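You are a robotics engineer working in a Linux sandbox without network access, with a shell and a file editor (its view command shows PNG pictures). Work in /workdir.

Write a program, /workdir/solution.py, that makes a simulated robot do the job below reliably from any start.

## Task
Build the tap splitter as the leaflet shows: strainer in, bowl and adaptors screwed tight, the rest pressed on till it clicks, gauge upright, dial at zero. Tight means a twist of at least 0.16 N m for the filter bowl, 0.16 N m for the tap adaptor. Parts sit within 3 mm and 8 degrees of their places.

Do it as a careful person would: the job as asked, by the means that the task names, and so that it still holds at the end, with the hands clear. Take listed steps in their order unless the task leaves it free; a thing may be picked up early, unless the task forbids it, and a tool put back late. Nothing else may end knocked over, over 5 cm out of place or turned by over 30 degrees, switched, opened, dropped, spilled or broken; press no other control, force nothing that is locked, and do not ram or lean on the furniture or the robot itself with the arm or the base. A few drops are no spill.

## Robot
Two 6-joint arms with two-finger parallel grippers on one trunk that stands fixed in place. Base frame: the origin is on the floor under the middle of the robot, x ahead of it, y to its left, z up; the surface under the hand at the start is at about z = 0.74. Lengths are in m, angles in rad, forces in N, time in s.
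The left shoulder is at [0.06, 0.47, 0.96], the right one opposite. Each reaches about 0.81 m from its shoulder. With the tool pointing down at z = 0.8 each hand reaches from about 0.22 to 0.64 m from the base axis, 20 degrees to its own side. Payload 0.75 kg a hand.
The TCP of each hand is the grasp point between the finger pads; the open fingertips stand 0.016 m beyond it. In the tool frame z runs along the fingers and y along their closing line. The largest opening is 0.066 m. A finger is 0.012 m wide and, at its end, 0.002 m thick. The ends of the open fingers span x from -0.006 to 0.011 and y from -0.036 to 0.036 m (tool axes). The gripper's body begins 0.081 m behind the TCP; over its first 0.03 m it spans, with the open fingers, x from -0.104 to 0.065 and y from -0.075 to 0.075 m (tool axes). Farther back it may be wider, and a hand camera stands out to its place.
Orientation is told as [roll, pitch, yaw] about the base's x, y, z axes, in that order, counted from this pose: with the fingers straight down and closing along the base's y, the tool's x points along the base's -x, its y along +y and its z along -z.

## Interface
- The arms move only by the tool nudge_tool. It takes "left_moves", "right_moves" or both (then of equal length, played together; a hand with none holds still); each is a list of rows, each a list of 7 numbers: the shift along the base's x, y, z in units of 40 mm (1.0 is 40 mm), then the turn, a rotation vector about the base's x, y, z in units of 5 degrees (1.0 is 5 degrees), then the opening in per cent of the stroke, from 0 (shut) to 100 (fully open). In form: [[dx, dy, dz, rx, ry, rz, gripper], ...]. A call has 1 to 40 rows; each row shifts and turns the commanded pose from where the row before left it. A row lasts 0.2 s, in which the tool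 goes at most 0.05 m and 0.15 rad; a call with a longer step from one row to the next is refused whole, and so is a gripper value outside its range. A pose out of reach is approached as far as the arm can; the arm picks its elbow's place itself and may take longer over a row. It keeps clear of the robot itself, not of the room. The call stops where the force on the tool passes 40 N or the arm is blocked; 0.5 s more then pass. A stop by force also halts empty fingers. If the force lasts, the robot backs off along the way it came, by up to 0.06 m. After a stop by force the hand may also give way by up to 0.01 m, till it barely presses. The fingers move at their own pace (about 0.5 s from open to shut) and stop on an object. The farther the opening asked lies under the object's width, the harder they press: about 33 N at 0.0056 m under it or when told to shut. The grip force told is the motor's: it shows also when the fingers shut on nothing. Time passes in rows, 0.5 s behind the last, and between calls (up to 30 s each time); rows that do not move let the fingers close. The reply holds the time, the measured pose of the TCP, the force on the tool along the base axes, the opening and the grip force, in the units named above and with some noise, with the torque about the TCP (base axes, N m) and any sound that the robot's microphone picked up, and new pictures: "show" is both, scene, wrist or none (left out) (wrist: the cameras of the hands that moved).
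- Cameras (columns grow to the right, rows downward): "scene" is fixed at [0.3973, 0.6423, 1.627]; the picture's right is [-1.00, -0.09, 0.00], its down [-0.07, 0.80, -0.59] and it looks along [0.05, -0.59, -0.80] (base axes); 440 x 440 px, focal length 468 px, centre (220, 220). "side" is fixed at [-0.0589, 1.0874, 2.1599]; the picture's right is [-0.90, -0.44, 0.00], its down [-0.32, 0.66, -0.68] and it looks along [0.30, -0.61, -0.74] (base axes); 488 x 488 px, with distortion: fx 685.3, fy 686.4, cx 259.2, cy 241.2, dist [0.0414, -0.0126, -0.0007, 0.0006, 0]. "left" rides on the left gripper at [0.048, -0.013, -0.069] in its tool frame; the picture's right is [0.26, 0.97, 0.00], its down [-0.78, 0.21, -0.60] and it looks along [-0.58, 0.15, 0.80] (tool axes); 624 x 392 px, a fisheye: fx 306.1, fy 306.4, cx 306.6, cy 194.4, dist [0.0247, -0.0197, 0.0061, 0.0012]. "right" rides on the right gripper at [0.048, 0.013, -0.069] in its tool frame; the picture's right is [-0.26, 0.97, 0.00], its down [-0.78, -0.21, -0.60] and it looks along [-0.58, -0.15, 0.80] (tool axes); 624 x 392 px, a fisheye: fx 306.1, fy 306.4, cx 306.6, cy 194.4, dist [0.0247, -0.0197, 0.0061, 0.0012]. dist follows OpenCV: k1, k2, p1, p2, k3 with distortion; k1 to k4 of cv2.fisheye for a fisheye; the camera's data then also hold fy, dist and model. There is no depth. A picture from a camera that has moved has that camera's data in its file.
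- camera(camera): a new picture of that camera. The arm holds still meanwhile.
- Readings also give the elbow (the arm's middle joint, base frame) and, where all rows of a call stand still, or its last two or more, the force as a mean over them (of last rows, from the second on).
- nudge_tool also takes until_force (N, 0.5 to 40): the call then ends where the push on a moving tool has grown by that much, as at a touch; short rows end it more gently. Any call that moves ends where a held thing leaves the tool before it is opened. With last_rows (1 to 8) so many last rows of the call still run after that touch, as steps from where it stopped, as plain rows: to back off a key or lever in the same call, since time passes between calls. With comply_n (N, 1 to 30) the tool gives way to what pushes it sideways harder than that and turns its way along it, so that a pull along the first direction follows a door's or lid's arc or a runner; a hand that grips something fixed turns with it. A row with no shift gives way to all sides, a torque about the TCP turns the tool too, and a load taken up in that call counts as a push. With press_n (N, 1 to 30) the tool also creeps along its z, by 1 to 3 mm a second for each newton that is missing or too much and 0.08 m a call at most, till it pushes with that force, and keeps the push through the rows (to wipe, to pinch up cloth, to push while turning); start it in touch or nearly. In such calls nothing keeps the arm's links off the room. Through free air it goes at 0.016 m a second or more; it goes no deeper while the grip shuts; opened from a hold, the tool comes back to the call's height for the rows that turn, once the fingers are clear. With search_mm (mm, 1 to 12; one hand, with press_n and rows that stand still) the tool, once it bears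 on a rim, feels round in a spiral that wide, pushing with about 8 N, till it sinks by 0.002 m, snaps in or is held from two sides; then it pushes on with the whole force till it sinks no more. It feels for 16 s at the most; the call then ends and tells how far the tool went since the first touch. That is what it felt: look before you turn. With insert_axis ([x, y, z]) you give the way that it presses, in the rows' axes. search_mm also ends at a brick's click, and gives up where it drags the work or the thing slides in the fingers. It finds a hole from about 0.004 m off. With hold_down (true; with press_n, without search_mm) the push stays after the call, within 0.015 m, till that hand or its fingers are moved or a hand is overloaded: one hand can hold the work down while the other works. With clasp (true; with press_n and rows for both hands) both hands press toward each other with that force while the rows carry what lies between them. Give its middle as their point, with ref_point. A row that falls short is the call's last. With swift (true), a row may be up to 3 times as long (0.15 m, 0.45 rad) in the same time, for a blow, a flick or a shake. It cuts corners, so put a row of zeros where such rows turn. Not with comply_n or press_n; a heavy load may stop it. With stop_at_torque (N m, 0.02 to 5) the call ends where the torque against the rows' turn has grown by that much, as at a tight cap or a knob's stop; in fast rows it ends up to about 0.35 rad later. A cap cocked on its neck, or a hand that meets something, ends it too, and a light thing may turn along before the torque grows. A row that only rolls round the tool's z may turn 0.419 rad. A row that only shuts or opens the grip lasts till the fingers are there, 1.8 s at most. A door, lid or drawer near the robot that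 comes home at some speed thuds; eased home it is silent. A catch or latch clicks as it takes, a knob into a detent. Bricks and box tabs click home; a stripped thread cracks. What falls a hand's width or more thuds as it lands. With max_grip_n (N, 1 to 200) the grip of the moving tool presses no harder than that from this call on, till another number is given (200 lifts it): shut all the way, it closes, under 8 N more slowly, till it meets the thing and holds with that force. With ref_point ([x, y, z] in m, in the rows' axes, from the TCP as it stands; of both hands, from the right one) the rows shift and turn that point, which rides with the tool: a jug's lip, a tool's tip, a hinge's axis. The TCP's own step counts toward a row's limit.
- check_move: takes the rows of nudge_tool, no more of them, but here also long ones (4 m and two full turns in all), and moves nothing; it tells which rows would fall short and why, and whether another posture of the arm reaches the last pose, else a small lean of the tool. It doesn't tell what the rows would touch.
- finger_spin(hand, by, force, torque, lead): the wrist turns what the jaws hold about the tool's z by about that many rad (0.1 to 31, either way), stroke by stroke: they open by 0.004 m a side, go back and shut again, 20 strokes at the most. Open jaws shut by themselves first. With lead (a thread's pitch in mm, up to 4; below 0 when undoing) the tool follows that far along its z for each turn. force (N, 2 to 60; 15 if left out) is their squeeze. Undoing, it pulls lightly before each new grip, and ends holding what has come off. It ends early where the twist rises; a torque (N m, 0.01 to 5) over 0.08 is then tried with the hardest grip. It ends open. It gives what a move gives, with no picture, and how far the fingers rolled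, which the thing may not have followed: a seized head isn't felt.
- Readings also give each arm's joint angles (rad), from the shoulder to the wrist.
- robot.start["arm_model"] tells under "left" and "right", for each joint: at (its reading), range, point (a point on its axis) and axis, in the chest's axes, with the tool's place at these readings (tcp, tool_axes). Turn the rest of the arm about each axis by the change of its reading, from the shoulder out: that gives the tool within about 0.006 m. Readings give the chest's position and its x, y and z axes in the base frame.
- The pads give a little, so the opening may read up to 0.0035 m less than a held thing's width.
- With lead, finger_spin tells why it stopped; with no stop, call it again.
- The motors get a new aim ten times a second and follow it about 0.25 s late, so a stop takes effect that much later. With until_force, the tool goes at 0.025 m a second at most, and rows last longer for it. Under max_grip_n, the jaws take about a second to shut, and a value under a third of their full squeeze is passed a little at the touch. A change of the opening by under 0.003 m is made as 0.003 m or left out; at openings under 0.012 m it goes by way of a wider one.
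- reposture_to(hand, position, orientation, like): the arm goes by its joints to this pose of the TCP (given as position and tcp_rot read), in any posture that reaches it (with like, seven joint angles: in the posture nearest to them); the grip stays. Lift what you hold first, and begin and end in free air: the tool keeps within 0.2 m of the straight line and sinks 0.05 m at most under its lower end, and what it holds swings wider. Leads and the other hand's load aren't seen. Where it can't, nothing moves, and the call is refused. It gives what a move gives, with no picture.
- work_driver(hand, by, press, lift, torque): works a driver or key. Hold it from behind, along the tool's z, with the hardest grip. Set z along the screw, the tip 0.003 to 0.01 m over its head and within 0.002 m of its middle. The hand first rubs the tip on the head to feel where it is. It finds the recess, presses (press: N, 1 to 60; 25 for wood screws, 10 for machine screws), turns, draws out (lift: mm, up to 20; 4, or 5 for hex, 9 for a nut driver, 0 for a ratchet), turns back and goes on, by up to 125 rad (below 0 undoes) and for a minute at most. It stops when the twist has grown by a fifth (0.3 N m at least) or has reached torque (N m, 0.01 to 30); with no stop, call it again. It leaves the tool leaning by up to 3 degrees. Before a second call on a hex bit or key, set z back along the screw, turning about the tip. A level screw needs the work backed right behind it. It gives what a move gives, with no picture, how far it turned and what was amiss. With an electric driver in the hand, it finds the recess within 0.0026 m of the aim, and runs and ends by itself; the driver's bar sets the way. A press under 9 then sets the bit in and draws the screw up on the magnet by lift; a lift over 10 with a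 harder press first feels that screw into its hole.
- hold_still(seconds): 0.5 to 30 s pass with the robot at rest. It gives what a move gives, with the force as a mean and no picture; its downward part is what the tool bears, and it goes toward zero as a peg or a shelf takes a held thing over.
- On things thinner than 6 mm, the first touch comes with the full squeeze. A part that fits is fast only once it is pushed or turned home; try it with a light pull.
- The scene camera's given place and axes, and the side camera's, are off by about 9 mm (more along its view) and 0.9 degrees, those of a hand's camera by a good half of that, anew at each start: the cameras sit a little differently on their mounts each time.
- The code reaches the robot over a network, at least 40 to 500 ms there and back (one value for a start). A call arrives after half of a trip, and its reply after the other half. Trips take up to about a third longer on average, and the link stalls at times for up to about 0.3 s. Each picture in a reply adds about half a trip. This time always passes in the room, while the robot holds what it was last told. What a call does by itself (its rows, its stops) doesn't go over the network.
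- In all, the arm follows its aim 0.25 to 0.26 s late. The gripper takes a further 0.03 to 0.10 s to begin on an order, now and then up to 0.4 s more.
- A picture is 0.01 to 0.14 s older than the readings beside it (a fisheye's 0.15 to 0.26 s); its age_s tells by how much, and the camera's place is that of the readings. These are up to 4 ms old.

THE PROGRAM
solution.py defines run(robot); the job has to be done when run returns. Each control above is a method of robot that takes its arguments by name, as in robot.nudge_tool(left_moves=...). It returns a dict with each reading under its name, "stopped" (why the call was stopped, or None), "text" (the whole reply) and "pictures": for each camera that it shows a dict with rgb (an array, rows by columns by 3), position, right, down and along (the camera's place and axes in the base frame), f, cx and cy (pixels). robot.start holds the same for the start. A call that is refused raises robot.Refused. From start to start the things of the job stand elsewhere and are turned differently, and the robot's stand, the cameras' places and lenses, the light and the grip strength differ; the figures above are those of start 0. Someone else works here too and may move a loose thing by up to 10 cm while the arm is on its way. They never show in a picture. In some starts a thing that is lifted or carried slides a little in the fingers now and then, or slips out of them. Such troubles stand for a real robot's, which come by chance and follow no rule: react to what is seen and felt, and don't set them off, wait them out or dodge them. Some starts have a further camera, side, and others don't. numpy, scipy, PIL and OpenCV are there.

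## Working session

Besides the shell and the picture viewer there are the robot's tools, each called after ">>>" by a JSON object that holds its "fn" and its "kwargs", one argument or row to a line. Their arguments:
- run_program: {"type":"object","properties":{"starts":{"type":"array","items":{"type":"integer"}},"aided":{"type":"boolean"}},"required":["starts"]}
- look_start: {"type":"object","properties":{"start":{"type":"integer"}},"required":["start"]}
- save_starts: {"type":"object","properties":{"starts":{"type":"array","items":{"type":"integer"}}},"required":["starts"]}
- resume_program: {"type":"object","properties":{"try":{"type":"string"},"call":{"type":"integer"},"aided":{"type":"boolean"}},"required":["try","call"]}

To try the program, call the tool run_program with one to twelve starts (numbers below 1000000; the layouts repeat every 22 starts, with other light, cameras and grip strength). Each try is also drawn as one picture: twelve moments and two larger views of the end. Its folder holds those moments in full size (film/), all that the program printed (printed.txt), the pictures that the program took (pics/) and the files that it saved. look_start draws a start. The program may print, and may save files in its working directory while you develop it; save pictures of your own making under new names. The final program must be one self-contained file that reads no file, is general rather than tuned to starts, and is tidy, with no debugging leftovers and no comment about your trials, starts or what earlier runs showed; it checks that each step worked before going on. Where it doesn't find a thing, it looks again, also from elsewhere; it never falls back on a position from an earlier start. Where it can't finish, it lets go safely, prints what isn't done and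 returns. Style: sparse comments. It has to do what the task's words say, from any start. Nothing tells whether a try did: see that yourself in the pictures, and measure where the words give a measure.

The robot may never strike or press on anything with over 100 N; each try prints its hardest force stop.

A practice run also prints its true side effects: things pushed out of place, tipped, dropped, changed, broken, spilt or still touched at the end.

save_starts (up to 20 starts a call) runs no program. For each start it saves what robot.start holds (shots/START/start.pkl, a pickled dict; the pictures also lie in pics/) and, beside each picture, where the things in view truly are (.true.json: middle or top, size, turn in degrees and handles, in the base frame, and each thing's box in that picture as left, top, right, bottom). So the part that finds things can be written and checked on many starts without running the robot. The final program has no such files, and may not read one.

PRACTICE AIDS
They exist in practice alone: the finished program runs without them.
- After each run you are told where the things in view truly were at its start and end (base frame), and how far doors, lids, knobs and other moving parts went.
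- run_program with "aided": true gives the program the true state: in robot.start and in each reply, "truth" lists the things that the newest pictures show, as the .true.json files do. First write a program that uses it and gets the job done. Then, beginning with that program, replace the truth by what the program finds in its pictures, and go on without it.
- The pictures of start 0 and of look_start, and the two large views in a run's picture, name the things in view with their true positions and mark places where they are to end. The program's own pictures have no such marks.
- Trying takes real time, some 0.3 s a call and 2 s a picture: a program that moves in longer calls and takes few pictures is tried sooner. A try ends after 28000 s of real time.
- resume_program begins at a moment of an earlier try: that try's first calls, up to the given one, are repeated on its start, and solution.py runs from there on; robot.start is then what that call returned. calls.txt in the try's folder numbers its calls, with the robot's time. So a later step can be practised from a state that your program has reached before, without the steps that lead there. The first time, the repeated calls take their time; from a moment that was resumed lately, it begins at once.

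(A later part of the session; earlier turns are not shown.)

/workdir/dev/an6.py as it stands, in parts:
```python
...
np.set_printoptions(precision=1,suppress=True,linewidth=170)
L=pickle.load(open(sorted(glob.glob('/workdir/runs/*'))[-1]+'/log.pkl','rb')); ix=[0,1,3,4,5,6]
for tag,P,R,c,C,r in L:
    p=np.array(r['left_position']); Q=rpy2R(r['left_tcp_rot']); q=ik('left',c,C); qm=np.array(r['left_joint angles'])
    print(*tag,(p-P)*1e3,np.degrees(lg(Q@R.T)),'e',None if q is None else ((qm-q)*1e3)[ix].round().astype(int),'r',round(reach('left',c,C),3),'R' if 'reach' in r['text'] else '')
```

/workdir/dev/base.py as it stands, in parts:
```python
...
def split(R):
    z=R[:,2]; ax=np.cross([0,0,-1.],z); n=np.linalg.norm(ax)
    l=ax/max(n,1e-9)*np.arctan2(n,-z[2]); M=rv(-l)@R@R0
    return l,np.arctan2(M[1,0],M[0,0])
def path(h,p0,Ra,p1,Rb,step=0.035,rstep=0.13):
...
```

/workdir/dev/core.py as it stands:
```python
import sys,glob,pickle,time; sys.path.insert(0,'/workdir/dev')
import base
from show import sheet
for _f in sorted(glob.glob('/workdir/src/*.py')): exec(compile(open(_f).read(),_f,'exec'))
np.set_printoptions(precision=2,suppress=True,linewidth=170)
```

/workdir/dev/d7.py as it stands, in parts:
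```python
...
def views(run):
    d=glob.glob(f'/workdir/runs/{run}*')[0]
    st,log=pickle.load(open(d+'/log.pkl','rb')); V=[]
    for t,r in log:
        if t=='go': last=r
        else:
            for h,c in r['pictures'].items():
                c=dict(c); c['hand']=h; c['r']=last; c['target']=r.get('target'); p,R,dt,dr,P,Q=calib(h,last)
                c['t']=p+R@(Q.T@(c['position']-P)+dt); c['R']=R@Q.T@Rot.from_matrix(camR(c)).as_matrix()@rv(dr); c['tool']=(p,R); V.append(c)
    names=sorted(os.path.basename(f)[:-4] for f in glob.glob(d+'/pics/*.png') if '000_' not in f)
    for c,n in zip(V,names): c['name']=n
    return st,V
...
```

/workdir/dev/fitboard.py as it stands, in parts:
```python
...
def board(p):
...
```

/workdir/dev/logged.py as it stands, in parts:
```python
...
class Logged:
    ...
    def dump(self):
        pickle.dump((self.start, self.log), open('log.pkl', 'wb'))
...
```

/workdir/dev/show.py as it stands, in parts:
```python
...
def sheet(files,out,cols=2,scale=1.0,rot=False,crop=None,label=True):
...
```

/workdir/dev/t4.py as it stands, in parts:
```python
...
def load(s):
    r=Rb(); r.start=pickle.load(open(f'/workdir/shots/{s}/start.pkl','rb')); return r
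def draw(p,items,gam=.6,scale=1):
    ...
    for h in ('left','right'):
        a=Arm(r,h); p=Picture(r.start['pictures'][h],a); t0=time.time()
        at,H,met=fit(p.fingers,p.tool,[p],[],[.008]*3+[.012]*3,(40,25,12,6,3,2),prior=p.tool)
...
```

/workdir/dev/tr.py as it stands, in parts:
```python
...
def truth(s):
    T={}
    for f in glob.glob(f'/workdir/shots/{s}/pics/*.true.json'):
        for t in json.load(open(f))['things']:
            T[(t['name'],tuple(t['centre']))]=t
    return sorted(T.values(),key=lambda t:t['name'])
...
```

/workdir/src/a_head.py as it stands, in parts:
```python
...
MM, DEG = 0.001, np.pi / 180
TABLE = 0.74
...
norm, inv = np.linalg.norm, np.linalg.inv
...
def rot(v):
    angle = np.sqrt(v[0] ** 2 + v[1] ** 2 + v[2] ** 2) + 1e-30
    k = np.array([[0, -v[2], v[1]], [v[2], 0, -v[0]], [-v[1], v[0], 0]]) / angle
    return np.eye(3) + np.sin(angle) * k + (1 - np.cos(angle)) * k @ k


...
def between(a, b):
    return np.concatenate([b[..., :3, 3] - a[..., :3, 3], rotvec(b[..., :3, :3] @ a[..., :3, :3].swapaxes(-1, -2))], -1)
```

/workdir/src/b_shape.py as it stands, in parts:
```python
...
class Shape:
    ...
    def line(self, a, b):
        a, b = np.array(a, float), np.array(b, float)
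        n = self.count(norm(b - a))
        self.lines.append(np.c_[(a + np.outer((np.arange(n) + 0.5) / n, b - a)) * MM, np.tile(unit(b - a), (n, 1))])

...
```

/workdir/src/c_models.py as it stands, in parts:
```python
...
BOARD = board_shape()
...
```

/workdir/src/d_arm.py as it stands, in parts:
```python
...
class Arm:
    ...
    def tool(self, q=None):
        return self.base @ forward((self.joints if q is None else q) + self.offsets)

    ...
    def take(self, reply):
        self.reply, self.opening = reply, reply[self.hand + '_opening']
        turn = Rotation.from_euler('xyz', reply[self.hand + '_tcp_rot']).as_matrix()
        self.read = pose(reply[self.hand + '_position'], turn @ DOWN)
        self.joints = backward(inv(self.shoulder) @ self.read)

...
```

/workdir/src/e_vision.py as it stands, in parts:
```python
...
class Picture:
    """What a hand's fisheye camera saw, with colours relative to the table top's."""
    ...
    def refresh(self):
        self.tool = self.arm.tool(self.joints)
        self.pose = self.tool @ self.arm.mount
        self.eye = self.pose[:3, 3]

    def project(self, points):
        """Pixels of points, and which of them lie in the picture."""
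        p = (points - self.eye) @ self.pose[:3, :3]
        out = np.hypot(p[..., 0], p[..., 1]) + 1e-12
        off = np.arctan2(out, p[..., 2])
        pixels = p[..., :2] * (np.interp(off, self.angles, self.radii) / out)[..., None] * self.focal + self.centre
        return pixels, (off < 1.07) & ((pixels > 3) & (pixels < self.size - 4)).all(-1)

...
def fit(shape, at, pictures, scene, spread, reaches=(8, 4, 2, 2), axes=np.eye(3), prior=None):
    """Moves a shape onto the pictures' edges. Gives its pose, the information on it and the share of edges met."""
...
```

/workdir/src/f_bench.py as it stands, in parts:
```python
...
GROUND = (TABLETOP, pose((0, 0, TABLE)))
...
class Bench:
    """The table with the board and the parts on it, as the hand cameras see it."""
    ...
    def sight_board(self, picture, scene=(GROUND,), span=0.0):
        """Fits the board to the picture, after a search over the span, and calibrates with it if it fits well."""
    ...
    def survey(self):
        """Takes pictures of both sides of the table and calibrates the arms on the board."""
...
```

View /workdir/start0/pics/000_scene.png

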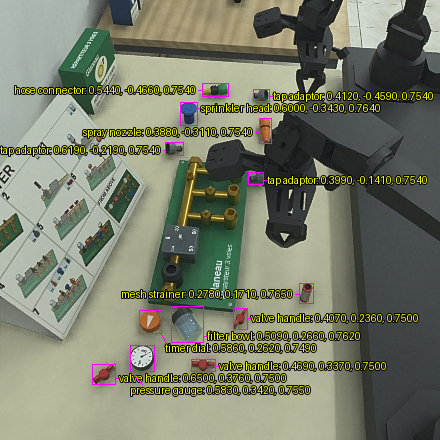

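```bash
cd /workdir && cat > dev/replay.py <<'EOF'
from core import *
from t4 import draw
import json,os
class Replay:
    """plays a logged try back, whatever is asked"""
    class Refused(Exception): pass
    def __init__(self,name):
        self.dir=sorted(glob.glob(f'/workdir/runs/{name}'))[0]
        self.start,self.log=pickle.load(open(self.dir+'/log.pkl','rb')); self.i=0
        files=[f for f in sorted(glob.glob(self.dir+'/pics/*.png'),key=lambda f:int(os.path.basename(f).split('_')[0])) if not os.path.basename(f).startswith('000')]
        k=0
        for n,kw,r in self.log:
            for cam,p in sorted((r.get('pictures') or {}).items()):
                p['file']=files[k]; assert cam in files[k],(cam,files[k]); k+=1
    def reply(self,i):
        n,kw,r=self.log[i]; r=dict(r)
        if r.get('pictures'): r['pictures']={c:dict(p,rgb=cv2.imread(p['file'])[:,:,::-1].copy()) for c,p in r['pictures'].items()}
        return r
    def __getattr__(self,name):
        def call(**kw):
            assert self.log[self.i][0]==name,(self.i,name,self.log[self.i][0])
            self.i+=1; return self.reply(self.i-1)
        return call
    def rest(self,bench):
        """all later pictures"""
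        out=[]
        for i in range(self.i,len(self.log)):
            n,kw,_=self.log[i]; r=self.reply(i)
            if n=='camera':
                arm=[a for a in bench.arms if a.hand==kw['camera']]
                if arm: out.append(Picture(r['pictures'][arm[0].hand],arm[0])); out[-1].call=i+1
            elif 'left_position' in r:
                for a in bench.arms: a.take(r)
        return out
def truth(s):
    seen={}
    for f in glob.glob(f'/workdir/shots/{s}/pics/*.true.json'):
        for t in json.load(open(f))['things']: seen[(t['name'],tuple(t['centre']))]=t
    return list(seen.values())
EOF
cat > dev/t6.py <<'EOF'
from replay import *
for s in (0,2,9,13,15,17):
    r=Replay(f'010_start{s}'); b=Bench(r); t0=time.time(); pics=b.survey(); extra=r.rest(b)
    print('start',s,'board',b.errors[36:]*[1e3,1e3,1/DEG],len(b.sightings),round(time.time()-t0,1))
    for p in extra:
        at,H,met=fit(BOARD,b.board,[p],[GROUND],[.01]*3+[.02]*3,(8,4,2,2))
        # error of the tool point
        cam=b.board@inv(at)@p.pose; tool=cam@inv(p.arm.mount); e=between(p.tool,tool)
        print('  ',p.arm.hand,(p.tool[:3,3]*1e3).round(),'err',e[:3]*1e3,e[3:]/DEG,round(met,2), 'sd',np.sqrt(np.diag(inv(H+np.eye(6))))[3:]/DEG)
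    pickle.dump((b.errors,),open(f'/workdir/dev/err{s}.pkl','wb'))
EOF
cd dev && python3 t6.py
```

```text
start 0 board [514.64  18.28 -90.04] 16 5.4
   left [500. 131. 989.] err [-0.18  1.04  0.29] [ 0.04 -0.09 -0.08] 0.73 sd [0.05 0.08 0.03]
   left [448.  41. 880.] err [-0.58  1.64 -0.2 ] [ 0.28 -0.24  0.15] 0.68 sd [0.03 0.06 0.03]
   left [496. 167. 877.] err [0.17 0.55 0.26] [0.09 0.02 0.08] 0.72 sd [0.04 0.07 0.02]
   left [418. 164. 882.] err [-0.87  0.52  0.66] [-0.03 -0.19  0.11] 0.7 sd [0.1  0.1  0.07]
   left [456.  74. 870.] err [0.12 0.09 0.09] [ 0.17 -0.27  0.13] 0.62 sd [0.03 0.06 0.03]
   right [ 499. -108.  991.] err [0.15 0.42 0.36] [-0.22  0.1  -0.05] 0.75 sd [0.06 0.11 0.03]
   right [444. -20. 880.] err [ 0.14  0.06 -0.31] [-0.18 -0.09 -0.03] 0.71 sd [0.03 0.05 0.02]
   right [ 498. -144.  880.] err [-0.24 -0.43  0.31] [-0.07  0.02  0.07] 0.75 sd [0.04 0.06 0.02]
   right [ 418. -141.  884.] err [-0.63  0.03  0.74] [-0.12  0.04 -0.04] 0.71 sd [0.06 0.07 0.04]
   right [457. -52. 869.] err [0.41 0.06 0.44] [-0.16  0.05 -0.01] 0.71 sd [0.03 0.05 0.02]
start 2 board [511.31  74.71 -89.57] 17 5.2
   left [501. 164. 988.] err [0.59 0.58 0.69] [ 0.11  0.05 -0.04] 0.76 sd [0.05 0.09 0.03]
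   left [446.  77. 878.] err [ 0.36  0.44 -0.32] [ 0.02 -0.02  0.03] 0.7 sd [0.03 0.06 0.02]
   left [499. 199. 881.] err [0.07 0.55 0.08] [0.09 0.09 0.03] 0.73 sd [0.04 0.07 0.02]
   left [418. 197. 886.] err [-0.56  0.52  1.11] [-0.04 -0.07  0.06] 0.72 sd [0.08 0.08 0.06]
   left [458. 107. 881.] err [0.85 0.12 0.42] [ 0.12 -0.12  0.12] 0.7 sd [0.03 0.05 0.03]
   right [500. -76. 991.] err [-0.02  0.29  0.2 ] [-0.05 -0.04 -0.05] 0.71 sd [0.06 0.1  0.03]
   right [ 502. -109.  886.] err [ 0.07 -0.1  -0.14] [-0.08  0.13 -0.  ] 0.66 sd [0.05 0.08 0.03]
   right [ 420. -108.  885.] err [-0.28  0.15  0.23] [0.01 0.03 0.  ] 0.65 sd [0.07 0.08 0.04]
   right [457. -18. 870.] err [0.04 0.65 0.38] [-0.21 -0.14  0.06] 0.64 sd [0.03 0.05 0.02]
start 9 board [510.44 -37.93 -90.79] 17 4.9
   left [499. 100. 990.] err [-0.89  1.26  0.52] [ 0.07  0.01 -0.09] 0.72 sd [0.06 0.08 0.03]
   left [448.   6. 879.] err [-0.7   1.43 -0.27] [ 0.07 -0.04 -0.06] 0.74 sd [0.04 0.06 0.03]
   left [497. 133. 878.] err [-0.57  1.13  0.24] [0.06 0.15 0.01] 0.74 sd [0.04 0.08 0.02]
   left [419. 130. 883.] err [-0.84  0.25  1.49] [-0.04 -0.03  0.2 ] 0.68 sd [0.13 0.12 0.09]
   left [457.  40. 869.] err [0.16 0.05 0.25] [ 0.18 -0.14 -0.08] 0.68 sd [0.04 0.06 0.03]
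   right [ 500. -146.  992.] err [-0.26  0.22  0.32] [-0.05 -0.11  0.  ] 0.7 sd [0.06 0.12 0.04]
   right [445. -53. 883.] err [-0.4   0.08  0.25] [-0.05 -0.22 -0.04] 0.66 sd [0.03 0.06 0.02]
   right [ 495. -180.  886.] err [ 0.02  0.39 -0.04] [-0.15  0.04  0.01] 0.7 sd [0.04 0.07 0.02]
   right [ 418. -176.  884.] err [-0.22  0.43  0.38] [-0.2   0.03  0.13] 0.63 sd [0.07 0.07 0.04]
   right [455. -87. 874.] err [-0.13  0.09  0.57] [-0.1  -0.17  0.05] 0.64 sd [0.03 0.05 0.03]
start 13 board [ 508.78 -133.05  -90.21] 17 4.9
   left [417.  69. 885.] err [-1.79  2.01 -1.28] [-0.75  0.06  0.07] 0.67 sd [0.19 0.23 0.08]
   left [456. -16. 865.] err [-0.2  0.9 -0.4] [-0.01 -0.37 -0.12] 0.72 sd [0.05 0.08 0.05]
   right [ 500. -200.  992.] err [0.2  0.21 0.33] [-0.04  0.13 -0.03] 0.7 sd [0.06 0.12 0.04]
   right [ 447. -111.  880.] err [-0.57 -0.04  0.02] [-0.04  0.    0.01] 0.7 sd [0.03 0.06 0.02]
   right [ 499. -233.  882.] err [-0.05 -0.25 -0.25] [ 0.    0.14 -0.01] 0.71 sd [0.04 0.07 0.02]
   right [ 420. -232.  885.] err [-0.31  0.29 -0.02] [-0.15  0.06  0.11] 0.68 sd [0.06 0.06 0.03]
   right [ 458. -141.  875.] err [-0.4   0.3   0.24] [-0.02 -0.04  0.08] 0.73 sd [0.03 0.06 0.03]
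start 15 board [512.02 -32.62 -90.17] 17 5.2
   left [500. 100. 990.] err [-0.25  1.51  0.32] [ 0.06  0.02 -0.11] 0.72 sd [0.06 0.09 0.03]
   left [446.  11. 878.] err [-0.15  0.87  0.25] [ 0.07 -0.1  -0.04] 0.71 sd [0.04 0.07 0.03]
   left [497. 135. 879.] err [-0.23  0.44 -0.12] [ 0.08 -0.1   0.04] 0.73 sd [0.04 0.07 0.02]
   left [418. 134. 884.] err [-1.1   0.98  0.46] [-0.15 -0.22  0.08] 0.72 sd [0.13 0.17 0.08]
   left [456.  44. 870.] err [0.24 0.56 0.54] [ 0.04 -0.28  0.03] 0.65 sd [0.04 0.07 0.04]
   right [ 500. -137.  993.] err [-0.01  0.01  0.09] [-0.24  0.15 -0.1 ] 0.76 sd [0.06 0.11 0.04]
   right [447. -50. 882.] err [ 0.1   0.05 -0.25] [-0.24 -0.11 -0.06] 0.72 sd [0.03 0.05 0.02]
   right [ 496. -175.  884.] err [-0.01 -0.27 -0.2 ] [-0.02  0.14  0.02] 0.76 sd [0.04 0.07 0.02]
   right [ 419. -172.  886.] err [-0.24  0.23  0.31] [-0.12  0.08 -0.08] 0.7 sd [0.06 0.07 0.03]
   right [457. -83. 871.] err [ 0.04  0.46 -0.01] [-0.15 -0.19 -0.06] 0.69 sd [0.03 0.05 0.02]
start 17 board [ 504.71 -127.92  -89.9 ] 17 5.2
   left [418.  73. 884.] err [-2.24 -0.09  0.05] [-0.   -0.1   0.28] 0.65 sd [0.16 0.25 0.08]
   left [458. -15. 867.] err [0.02 0.37 0.05] [ 0.18 -0.2   0.12] 0.74 sd [0.04 0.07 0.04]
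   right [ 500. -196.  992.] err [-0.15  0.11  0.75] [ 0.07 -0.04  0.03] 0.67 sd [0.07 0.12 0.04]
   right [ 447. -107.  882.] err [-0.34  0.23  0.35] [-0.03 -0.16  0.09] 0.66 sd [0.03 0.06 0.02]
   right [ 498. -229.  884.] err [ 0.22 -0.04  0.06] [-0.04  0.17  0.03] 0.66 sd [0.04 0.07 0.02]
   right [ 418. -228.  885.] err [-0.11  0.41  0.13] [-0.05  0.01  0.1 ] 0.65 sd [0.06 0.07 0.03]
   right [ 457. -138.  875.] err [-0.15  0.32  0.5 ] [ 0.06 -0.05  0.12] 0.69 sd [0.03 0.06 0.03]
```

```bash
cd /workdir && python3 dev/show.py 010_start2 04 05 06 07 -c 3 -s 0.6 -r >/dev/null 2>&1; python3 - <<'EOF'
import sys,glob; sys.path.insert(0,'dev')
from show import sheet
fs=sorted(glob.glob('runs/010_start2/pics/*_left.png')+glob.glob('runs/010_start2/pics/*_right.png'))[4:]
sheet(fs,'view/v.png',5,.52)
EOF
```

```text
(no output)
```

View /workdir/view/v.png

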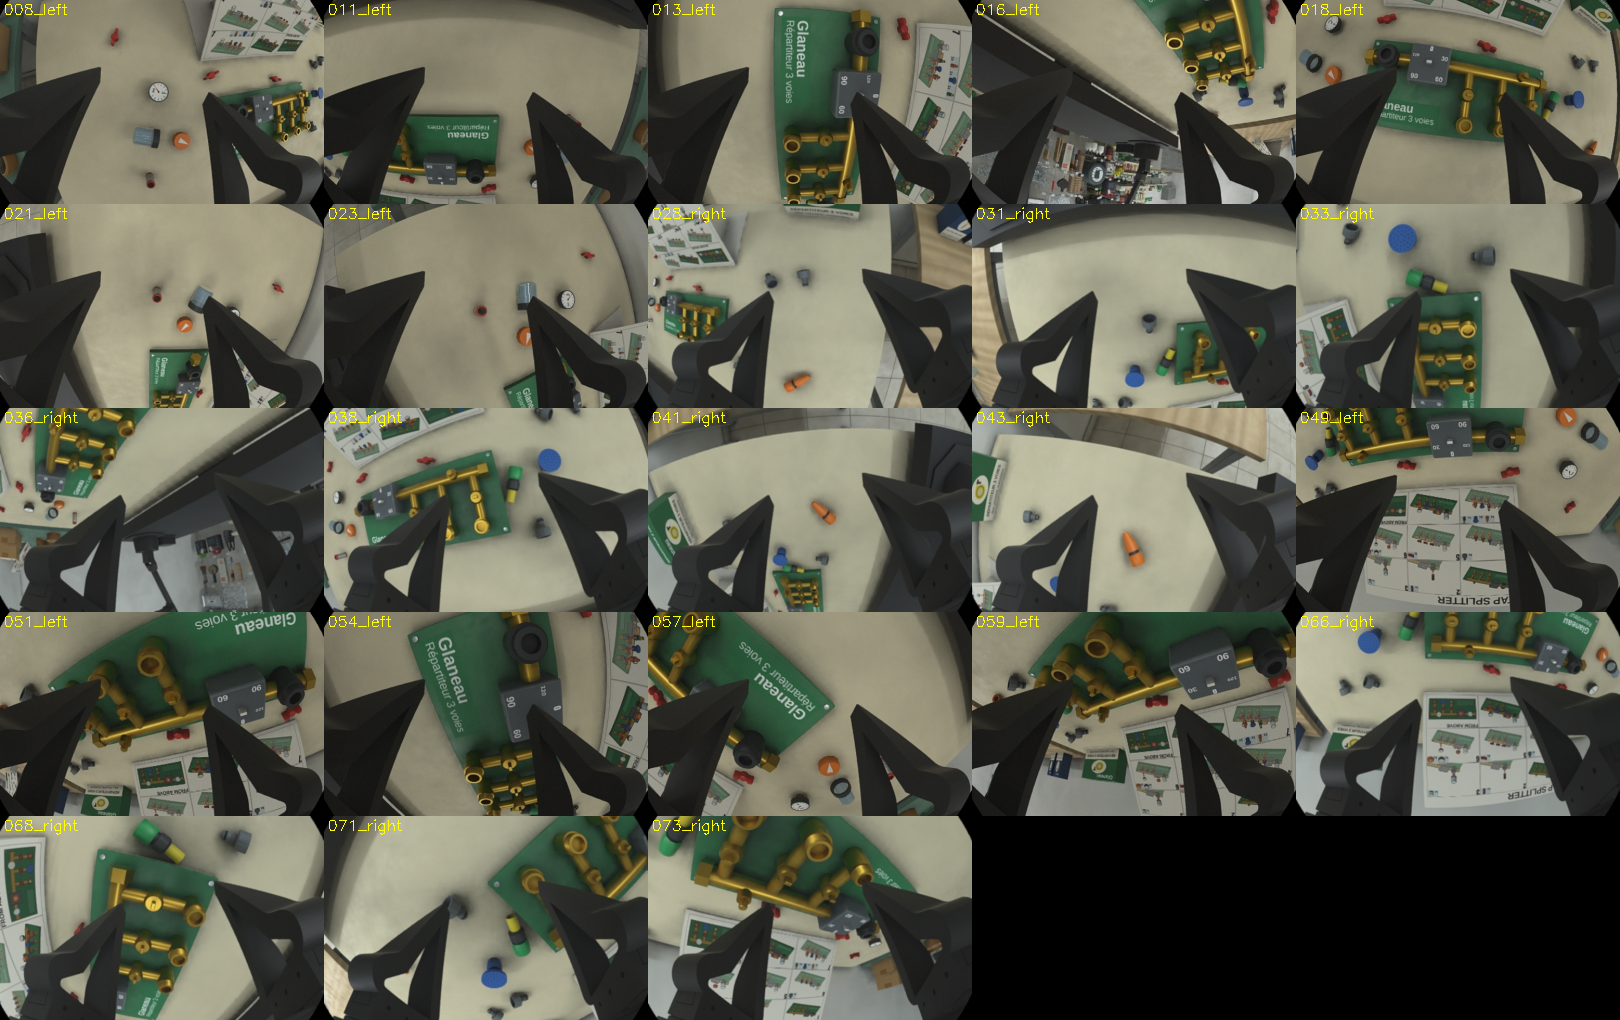

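```bash
cd /workdir && cat > dev/t7.py <<'EOF'
from replay import *
out={}
for s in (0,2,9,13,15,17):
    r=Replay(f'010_start{s}'); b=Bench(r); pics=b.survey(); extra=r.rest(b)
    for p in extra: b.sight_board(p)
    for p in pics+extra: p.refresh()
    for a in b.arms: a.robot=None
    b.robot=None
    out[s]=(b,pics,extra)
    pickle.dump(out[s],open(f'/tmp/b{s}.pkl','wb'))
EOF
cd dev && cat core.py && sed -i 's/^for _f in/__name__0=__name__\nfor _f in/' core.py && python3 t7.py; ls -la /tmp/b*.pkl
```

```text
import sys,glob,pickle,time; sys.path.insert(0,'/workdir/dev')
import base
from show import sheet
for _f in sorted(glob.glob('/workdir/src/*.py')): exec(compile(open(_f).read(),_f,'exec'))
np.set_printoptions(precision=2,suppress=True,linewidth=170)
-rw-r--r-- 1 agent agent 141643564 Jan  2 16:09 /tmp/b0.pkl
-rw-r--r-- 1 agent agent 123939486 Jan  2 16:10 /tmp/b13.pkl
-rw-r--r-- 1 agent agent 141644058 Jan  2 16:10 /tmp/b15.pkl
-rw-r--r-- 1 agent agent 123939481 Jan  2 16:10 /tmp/b17.pkl
-rw-r--r-- 1 agent agent 135742529 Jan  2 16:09 /tmp/b2.pkl
-rw-r--r-- 1 agent agent 141644058 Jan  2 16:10 /tmp/b9.pkl
```

```bash
cd /workdir/dev && cat > t8.py <<'EOF'
from replay import *
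def face(p,c,yaw,w=.5,h=.34,res=.0006,tilt=20):
    R=rot(Z*yaw*DEG)@rot(X*tilt*DEG)
    u,v=np.meshgrid(np.arange(-w/2,w/2,res),np.arange(h/2,-h/2,-res))
    P=c+u[...,None]*R[:,0]+v[...,None]*R[:,1]
    uv,ok=p.project(P); im=cv2.remap(p.rgb,uv.astype(np.float32),None,cv2.INTER_CUBIC)*ok[...,None]
    return (255*np.clip(im*.8,0,1)**.8).astype(np.uint8)[:,:,::-1].copy()
if __name__=='__main__':
  ims=[]
  for s in (0,2,9,13,15,17):
    b,pics,extra=pickle.load(open(f'/tmp/b{s}.pkl','rb'))
    p=[p for p in extra if p.arm.hand=='right'][0]
    ims.append(face(p,np.array([.77,b.board[1,3],.87]),-90,tilt=55))
  sheet(ims,'/workdir/view/v.png',2,1)
EOF
python3 t8.py
```

```text
(no output)
```

View /workdir/view/v.png

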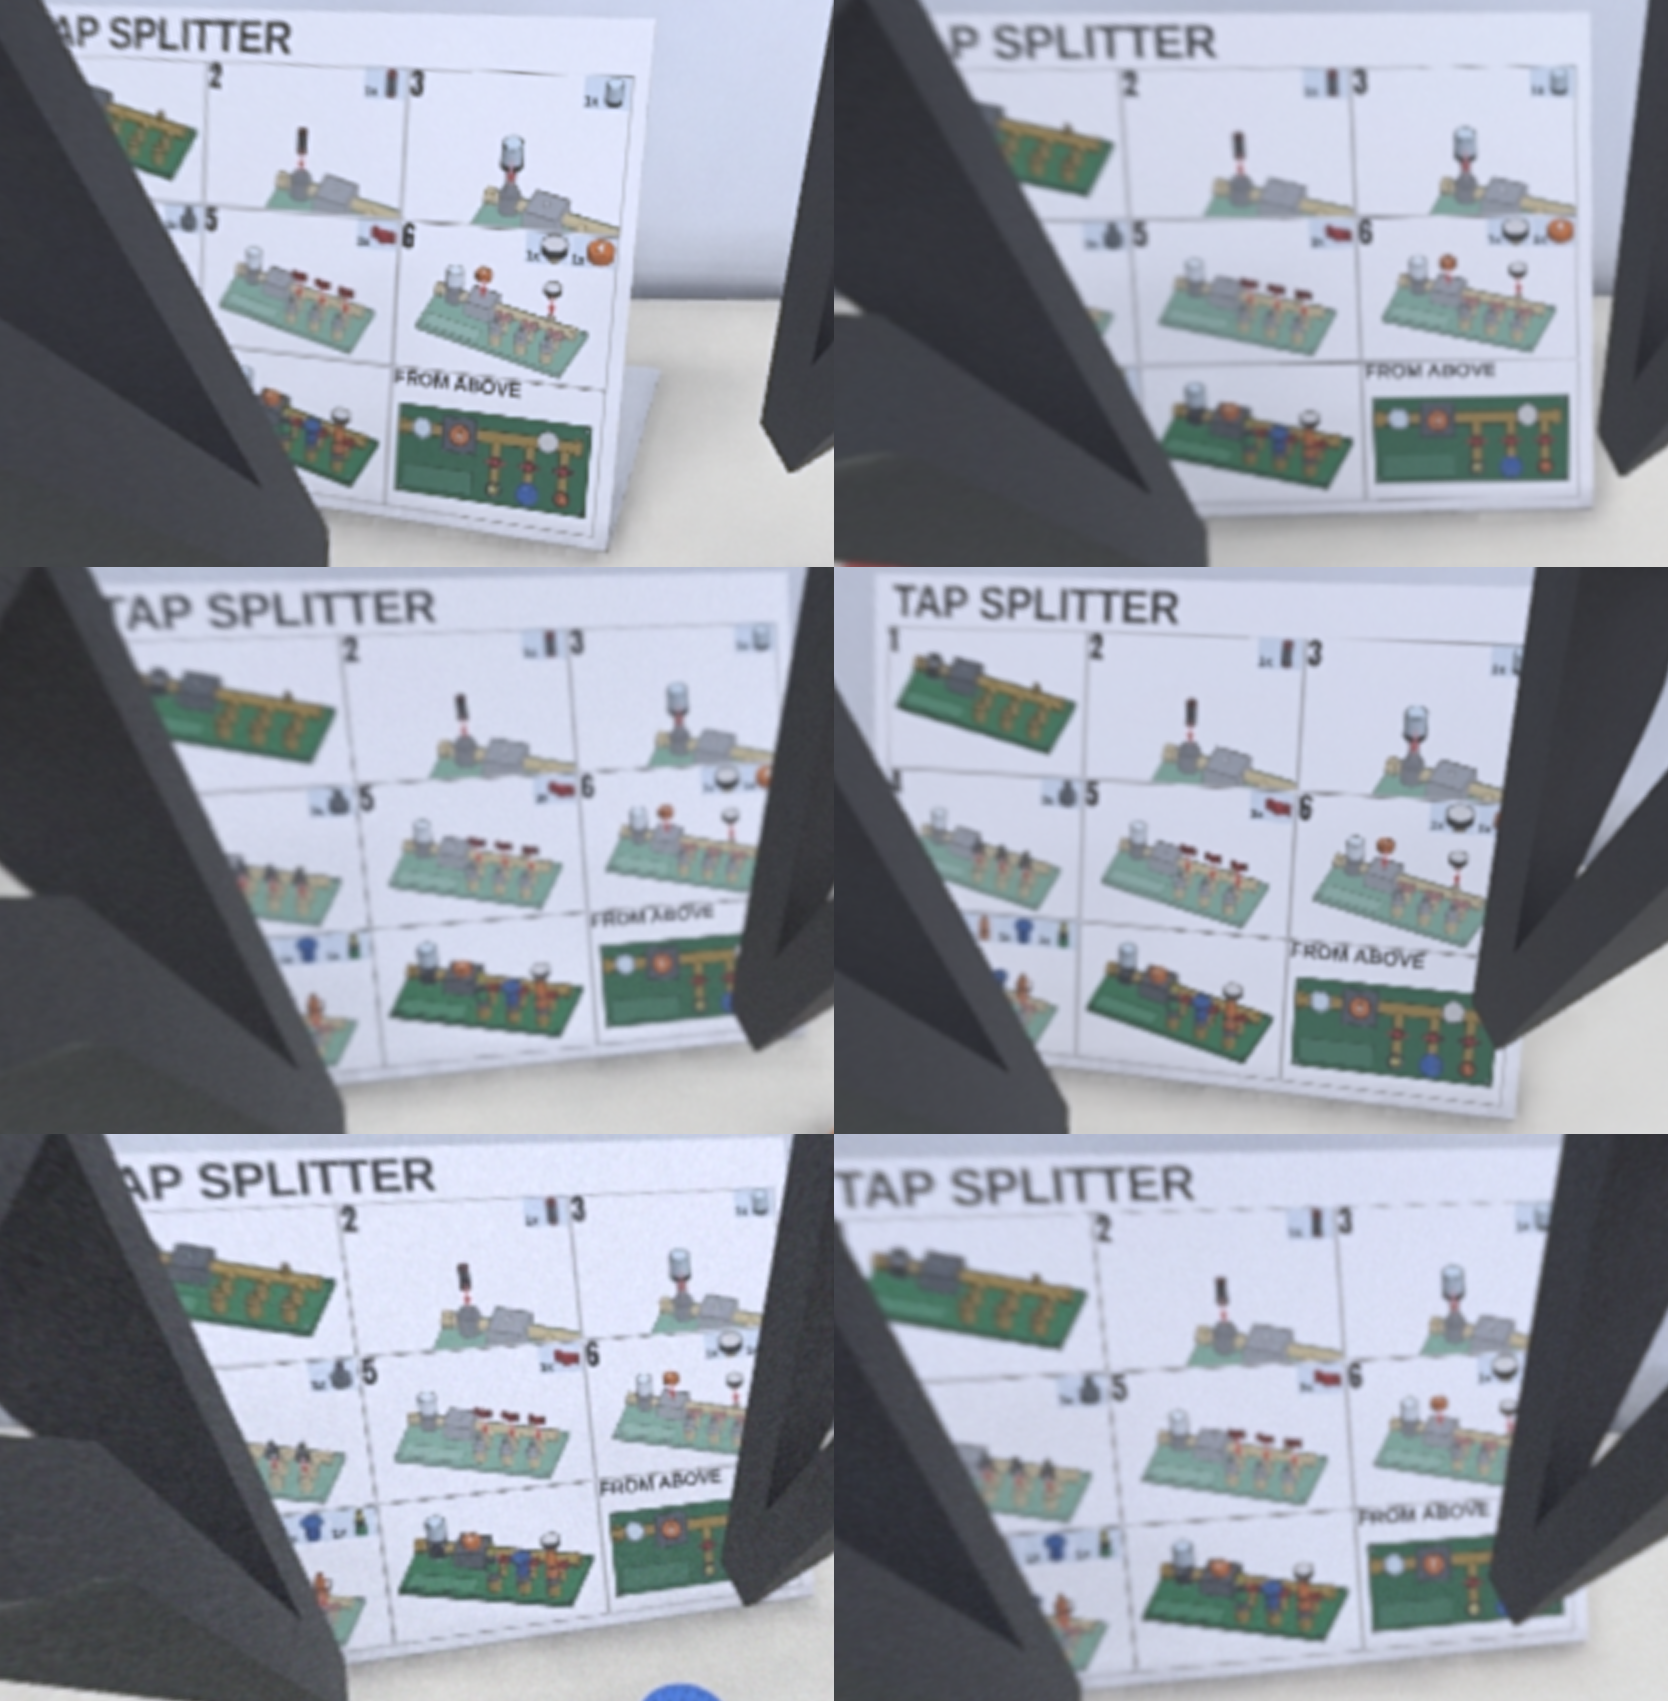

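```bash
cd /workdir/dev && cat > t9.py <<'EOF'
from t8 import *
ims=[]
for s,c,yaw in ((0,(.802,.095),-101),(17,(.783,-.119),-83)):
    b,pics,extra=pickle.load(open(f'/tmp/b{s}.pkl','rb'))
    R=rot(Z*yaw*DEG); foot=np.r_[c,TABLE]-R[:,1]*.0965
    mid=foot+R@rot(X*70*DEG)@Y*.14
    for p in ([p for p in extra if p.arm.hand=='right'][0], extra[0] if s==0 else pics[11]):
        im=face(p,mid,yaw,.48,.34,tilt=70)
        for u in range(-200,201,50): cv2.line(im,(int((u+240)/.6),0),(int((u+240)/.6),570),(0,0,255),1) if u%100==0 else None
        for v in range(0,301,100): cv2.line(im,(0,int((310-v)/.6)),(800,int((310-v)/.6)),(0,0,255),1)
        ims.append(im)
sheet(ims,'/workdir/view/v.png',2,1)
EOF
python3 t9.py
```

```text
(no output)
```

View /workdir/view/v.png

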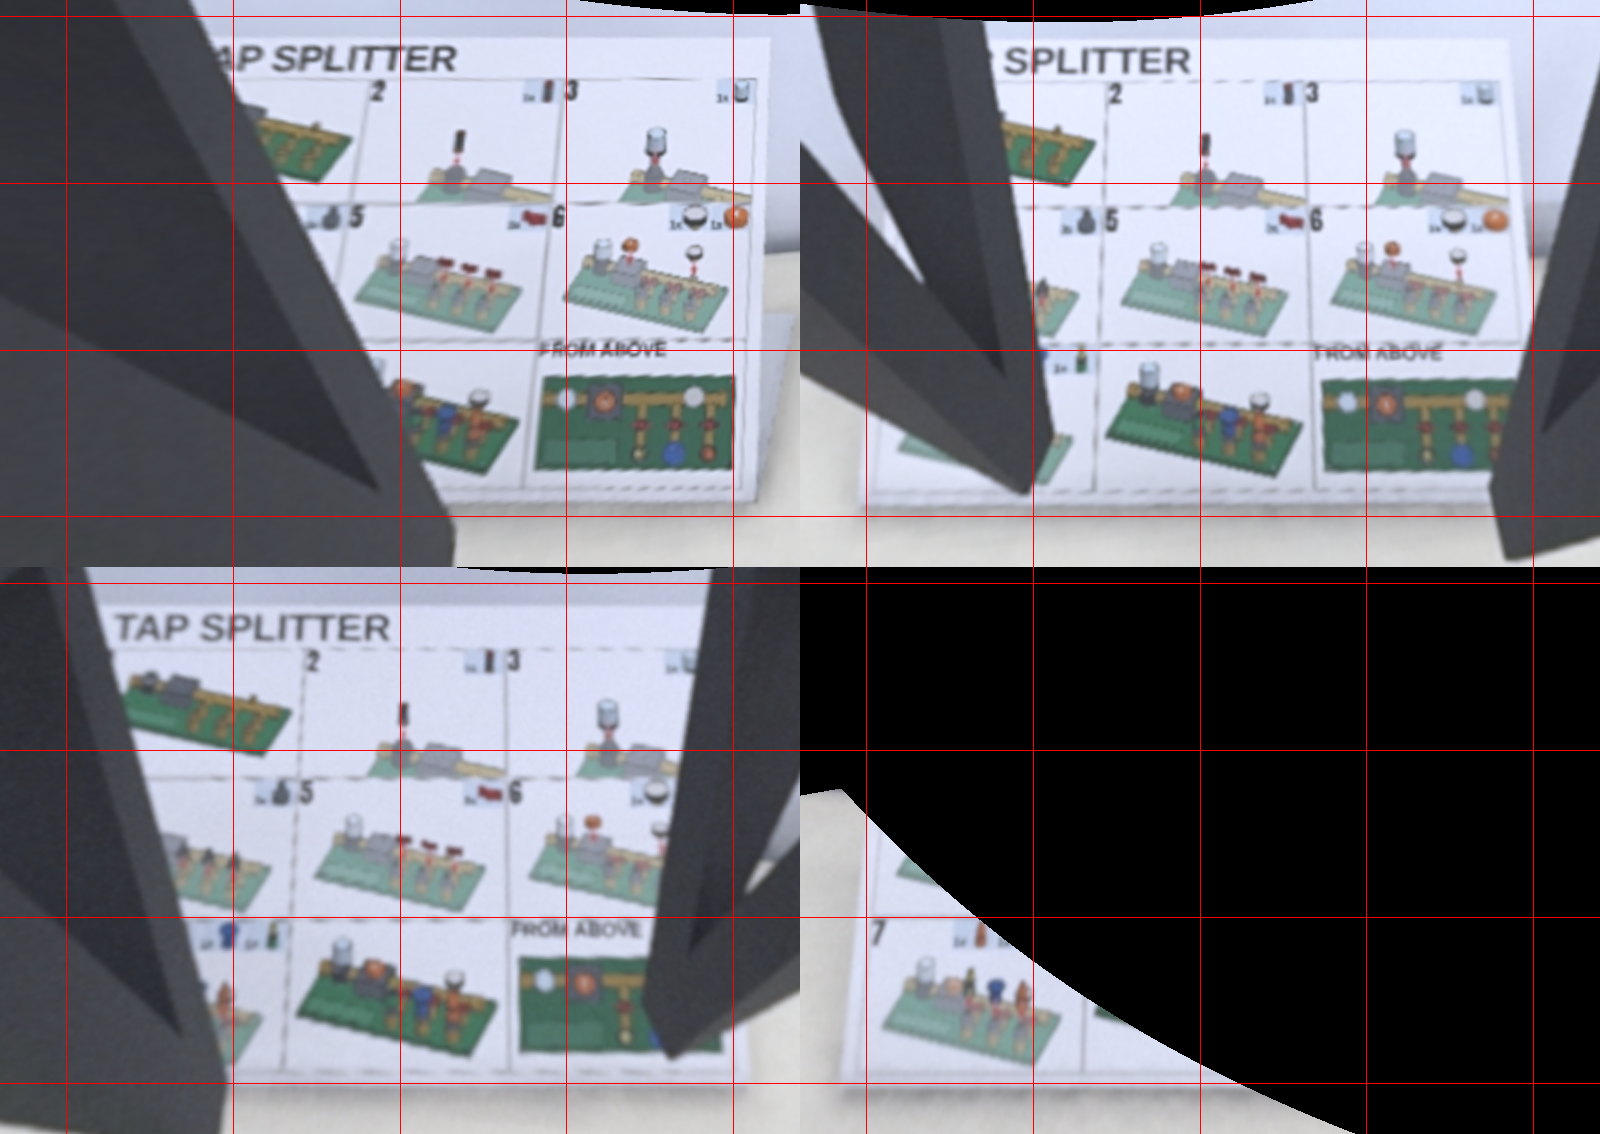

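```bash
cd /workdir/dev && sed -i 's/70\*DEG/61*DEG/; s/tilt=70/tilt=61/; s/Y\*.14/Y*.16/; s/(310-v)/(330-v)/g' t9.py && python3 t9.py
```

```text
(no output)
```

View /workdir/view/v.png

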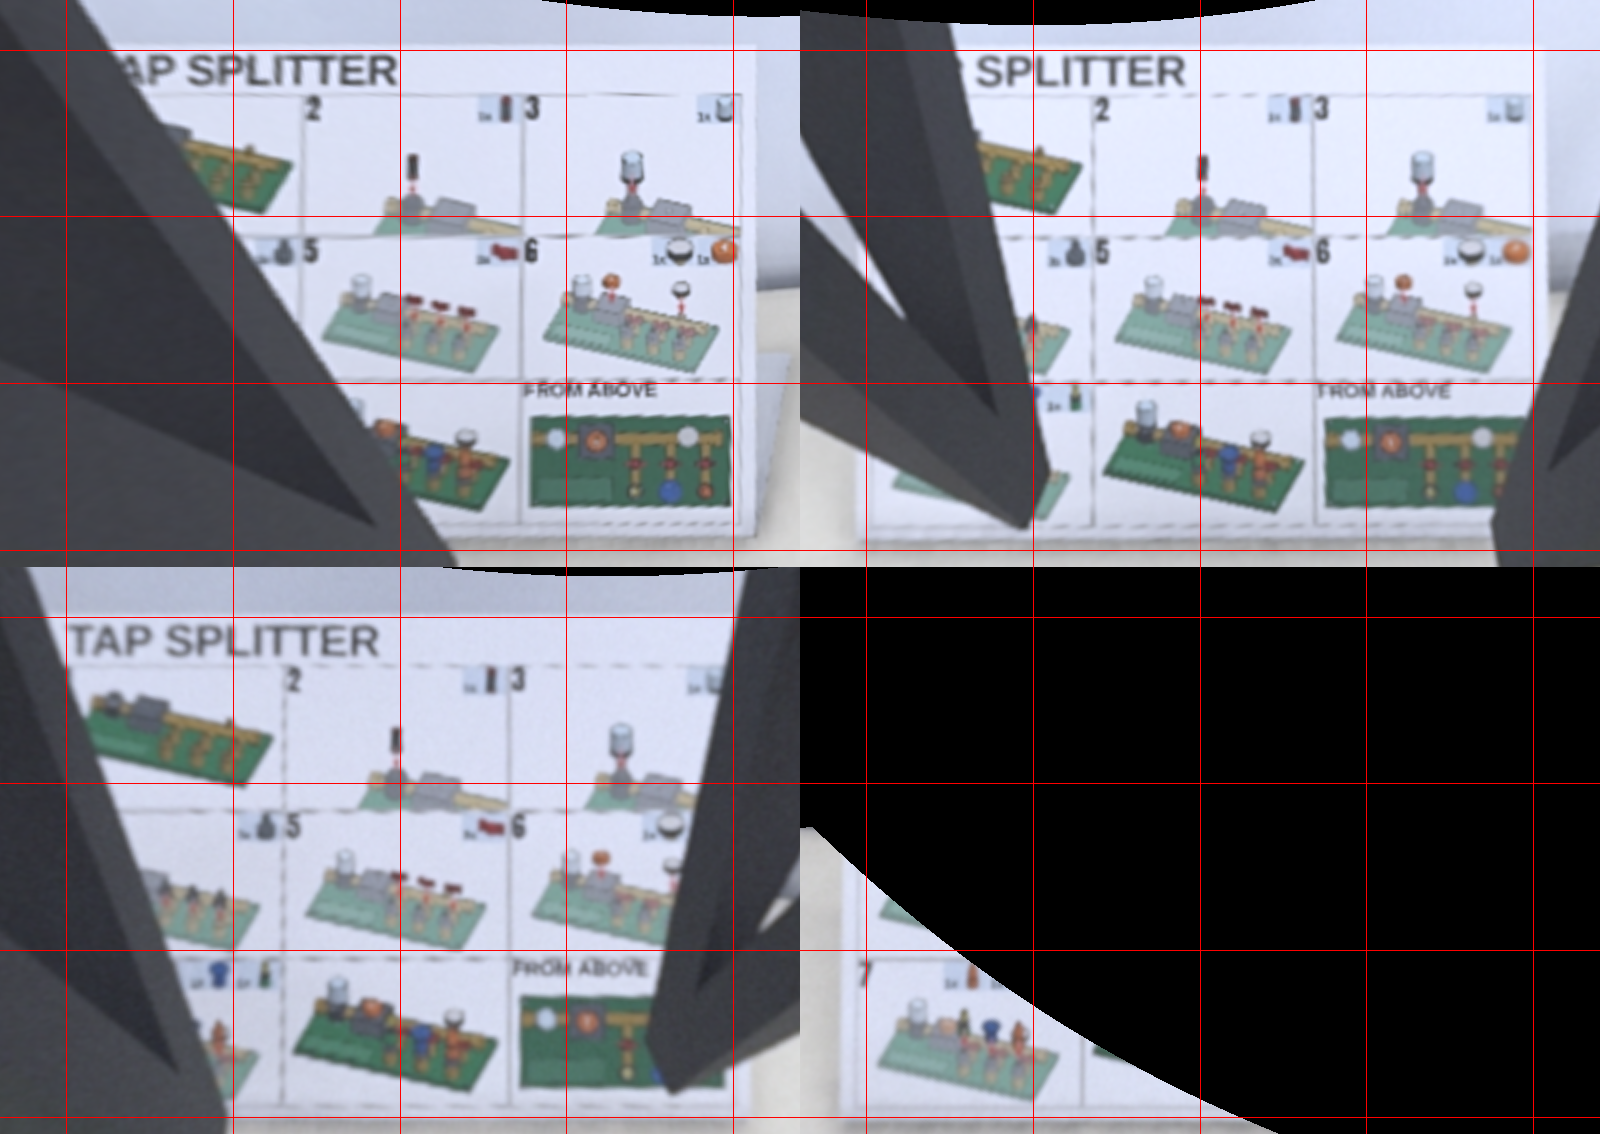

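```bash
cd /workdir/dev && cat > t10.py <<'EOF'
from replay import *
ims=[]
for s in range(22):
    st=pickle.load(open(f'/workdir/shots/{s}/start.pkl','rb')); c=st['pictures']['scene']
    x,y=np.meshgrid(np.arange(1.05,.2,-.0035),np.arange(.7,-.8,-.0035),indexing='ij')
    P=np.stack([x,y,0*x+TABLE],-1)-c['position']; p=P@np.array([c['right'],c['down'],c['along']]).T
    uv=p[...,:2]/p[...,2:]*c['f']+[c['cx'],c['cy']]
    im=cv2.remap(c['rgb'][:,:,::-1].copy(),uv.astype(np.float32),None,cv2.INTER_LINEAR)
    for t in truth(s): cv2.circle(im,(int((.7-t['centre'][1])/.0035),int((1.05-t['centre'][0])/.0035)),7,(255,0,255),1)
    for xx in (.6,.8): cv2.line(im,(0,int((1.05-xx)/.0035)),(430,int((1.05-xx)/.0035)),(0,255,255),1)
    cv2.putText(im,f"{s} {len(truth(s))}",(3,14),0,.5,(0,255,255),1); ims.append(im)
sheet(ims,'/workdir/view/v.png',4,1)
EOF
python3 t10.py
```

```text
(no output)
```

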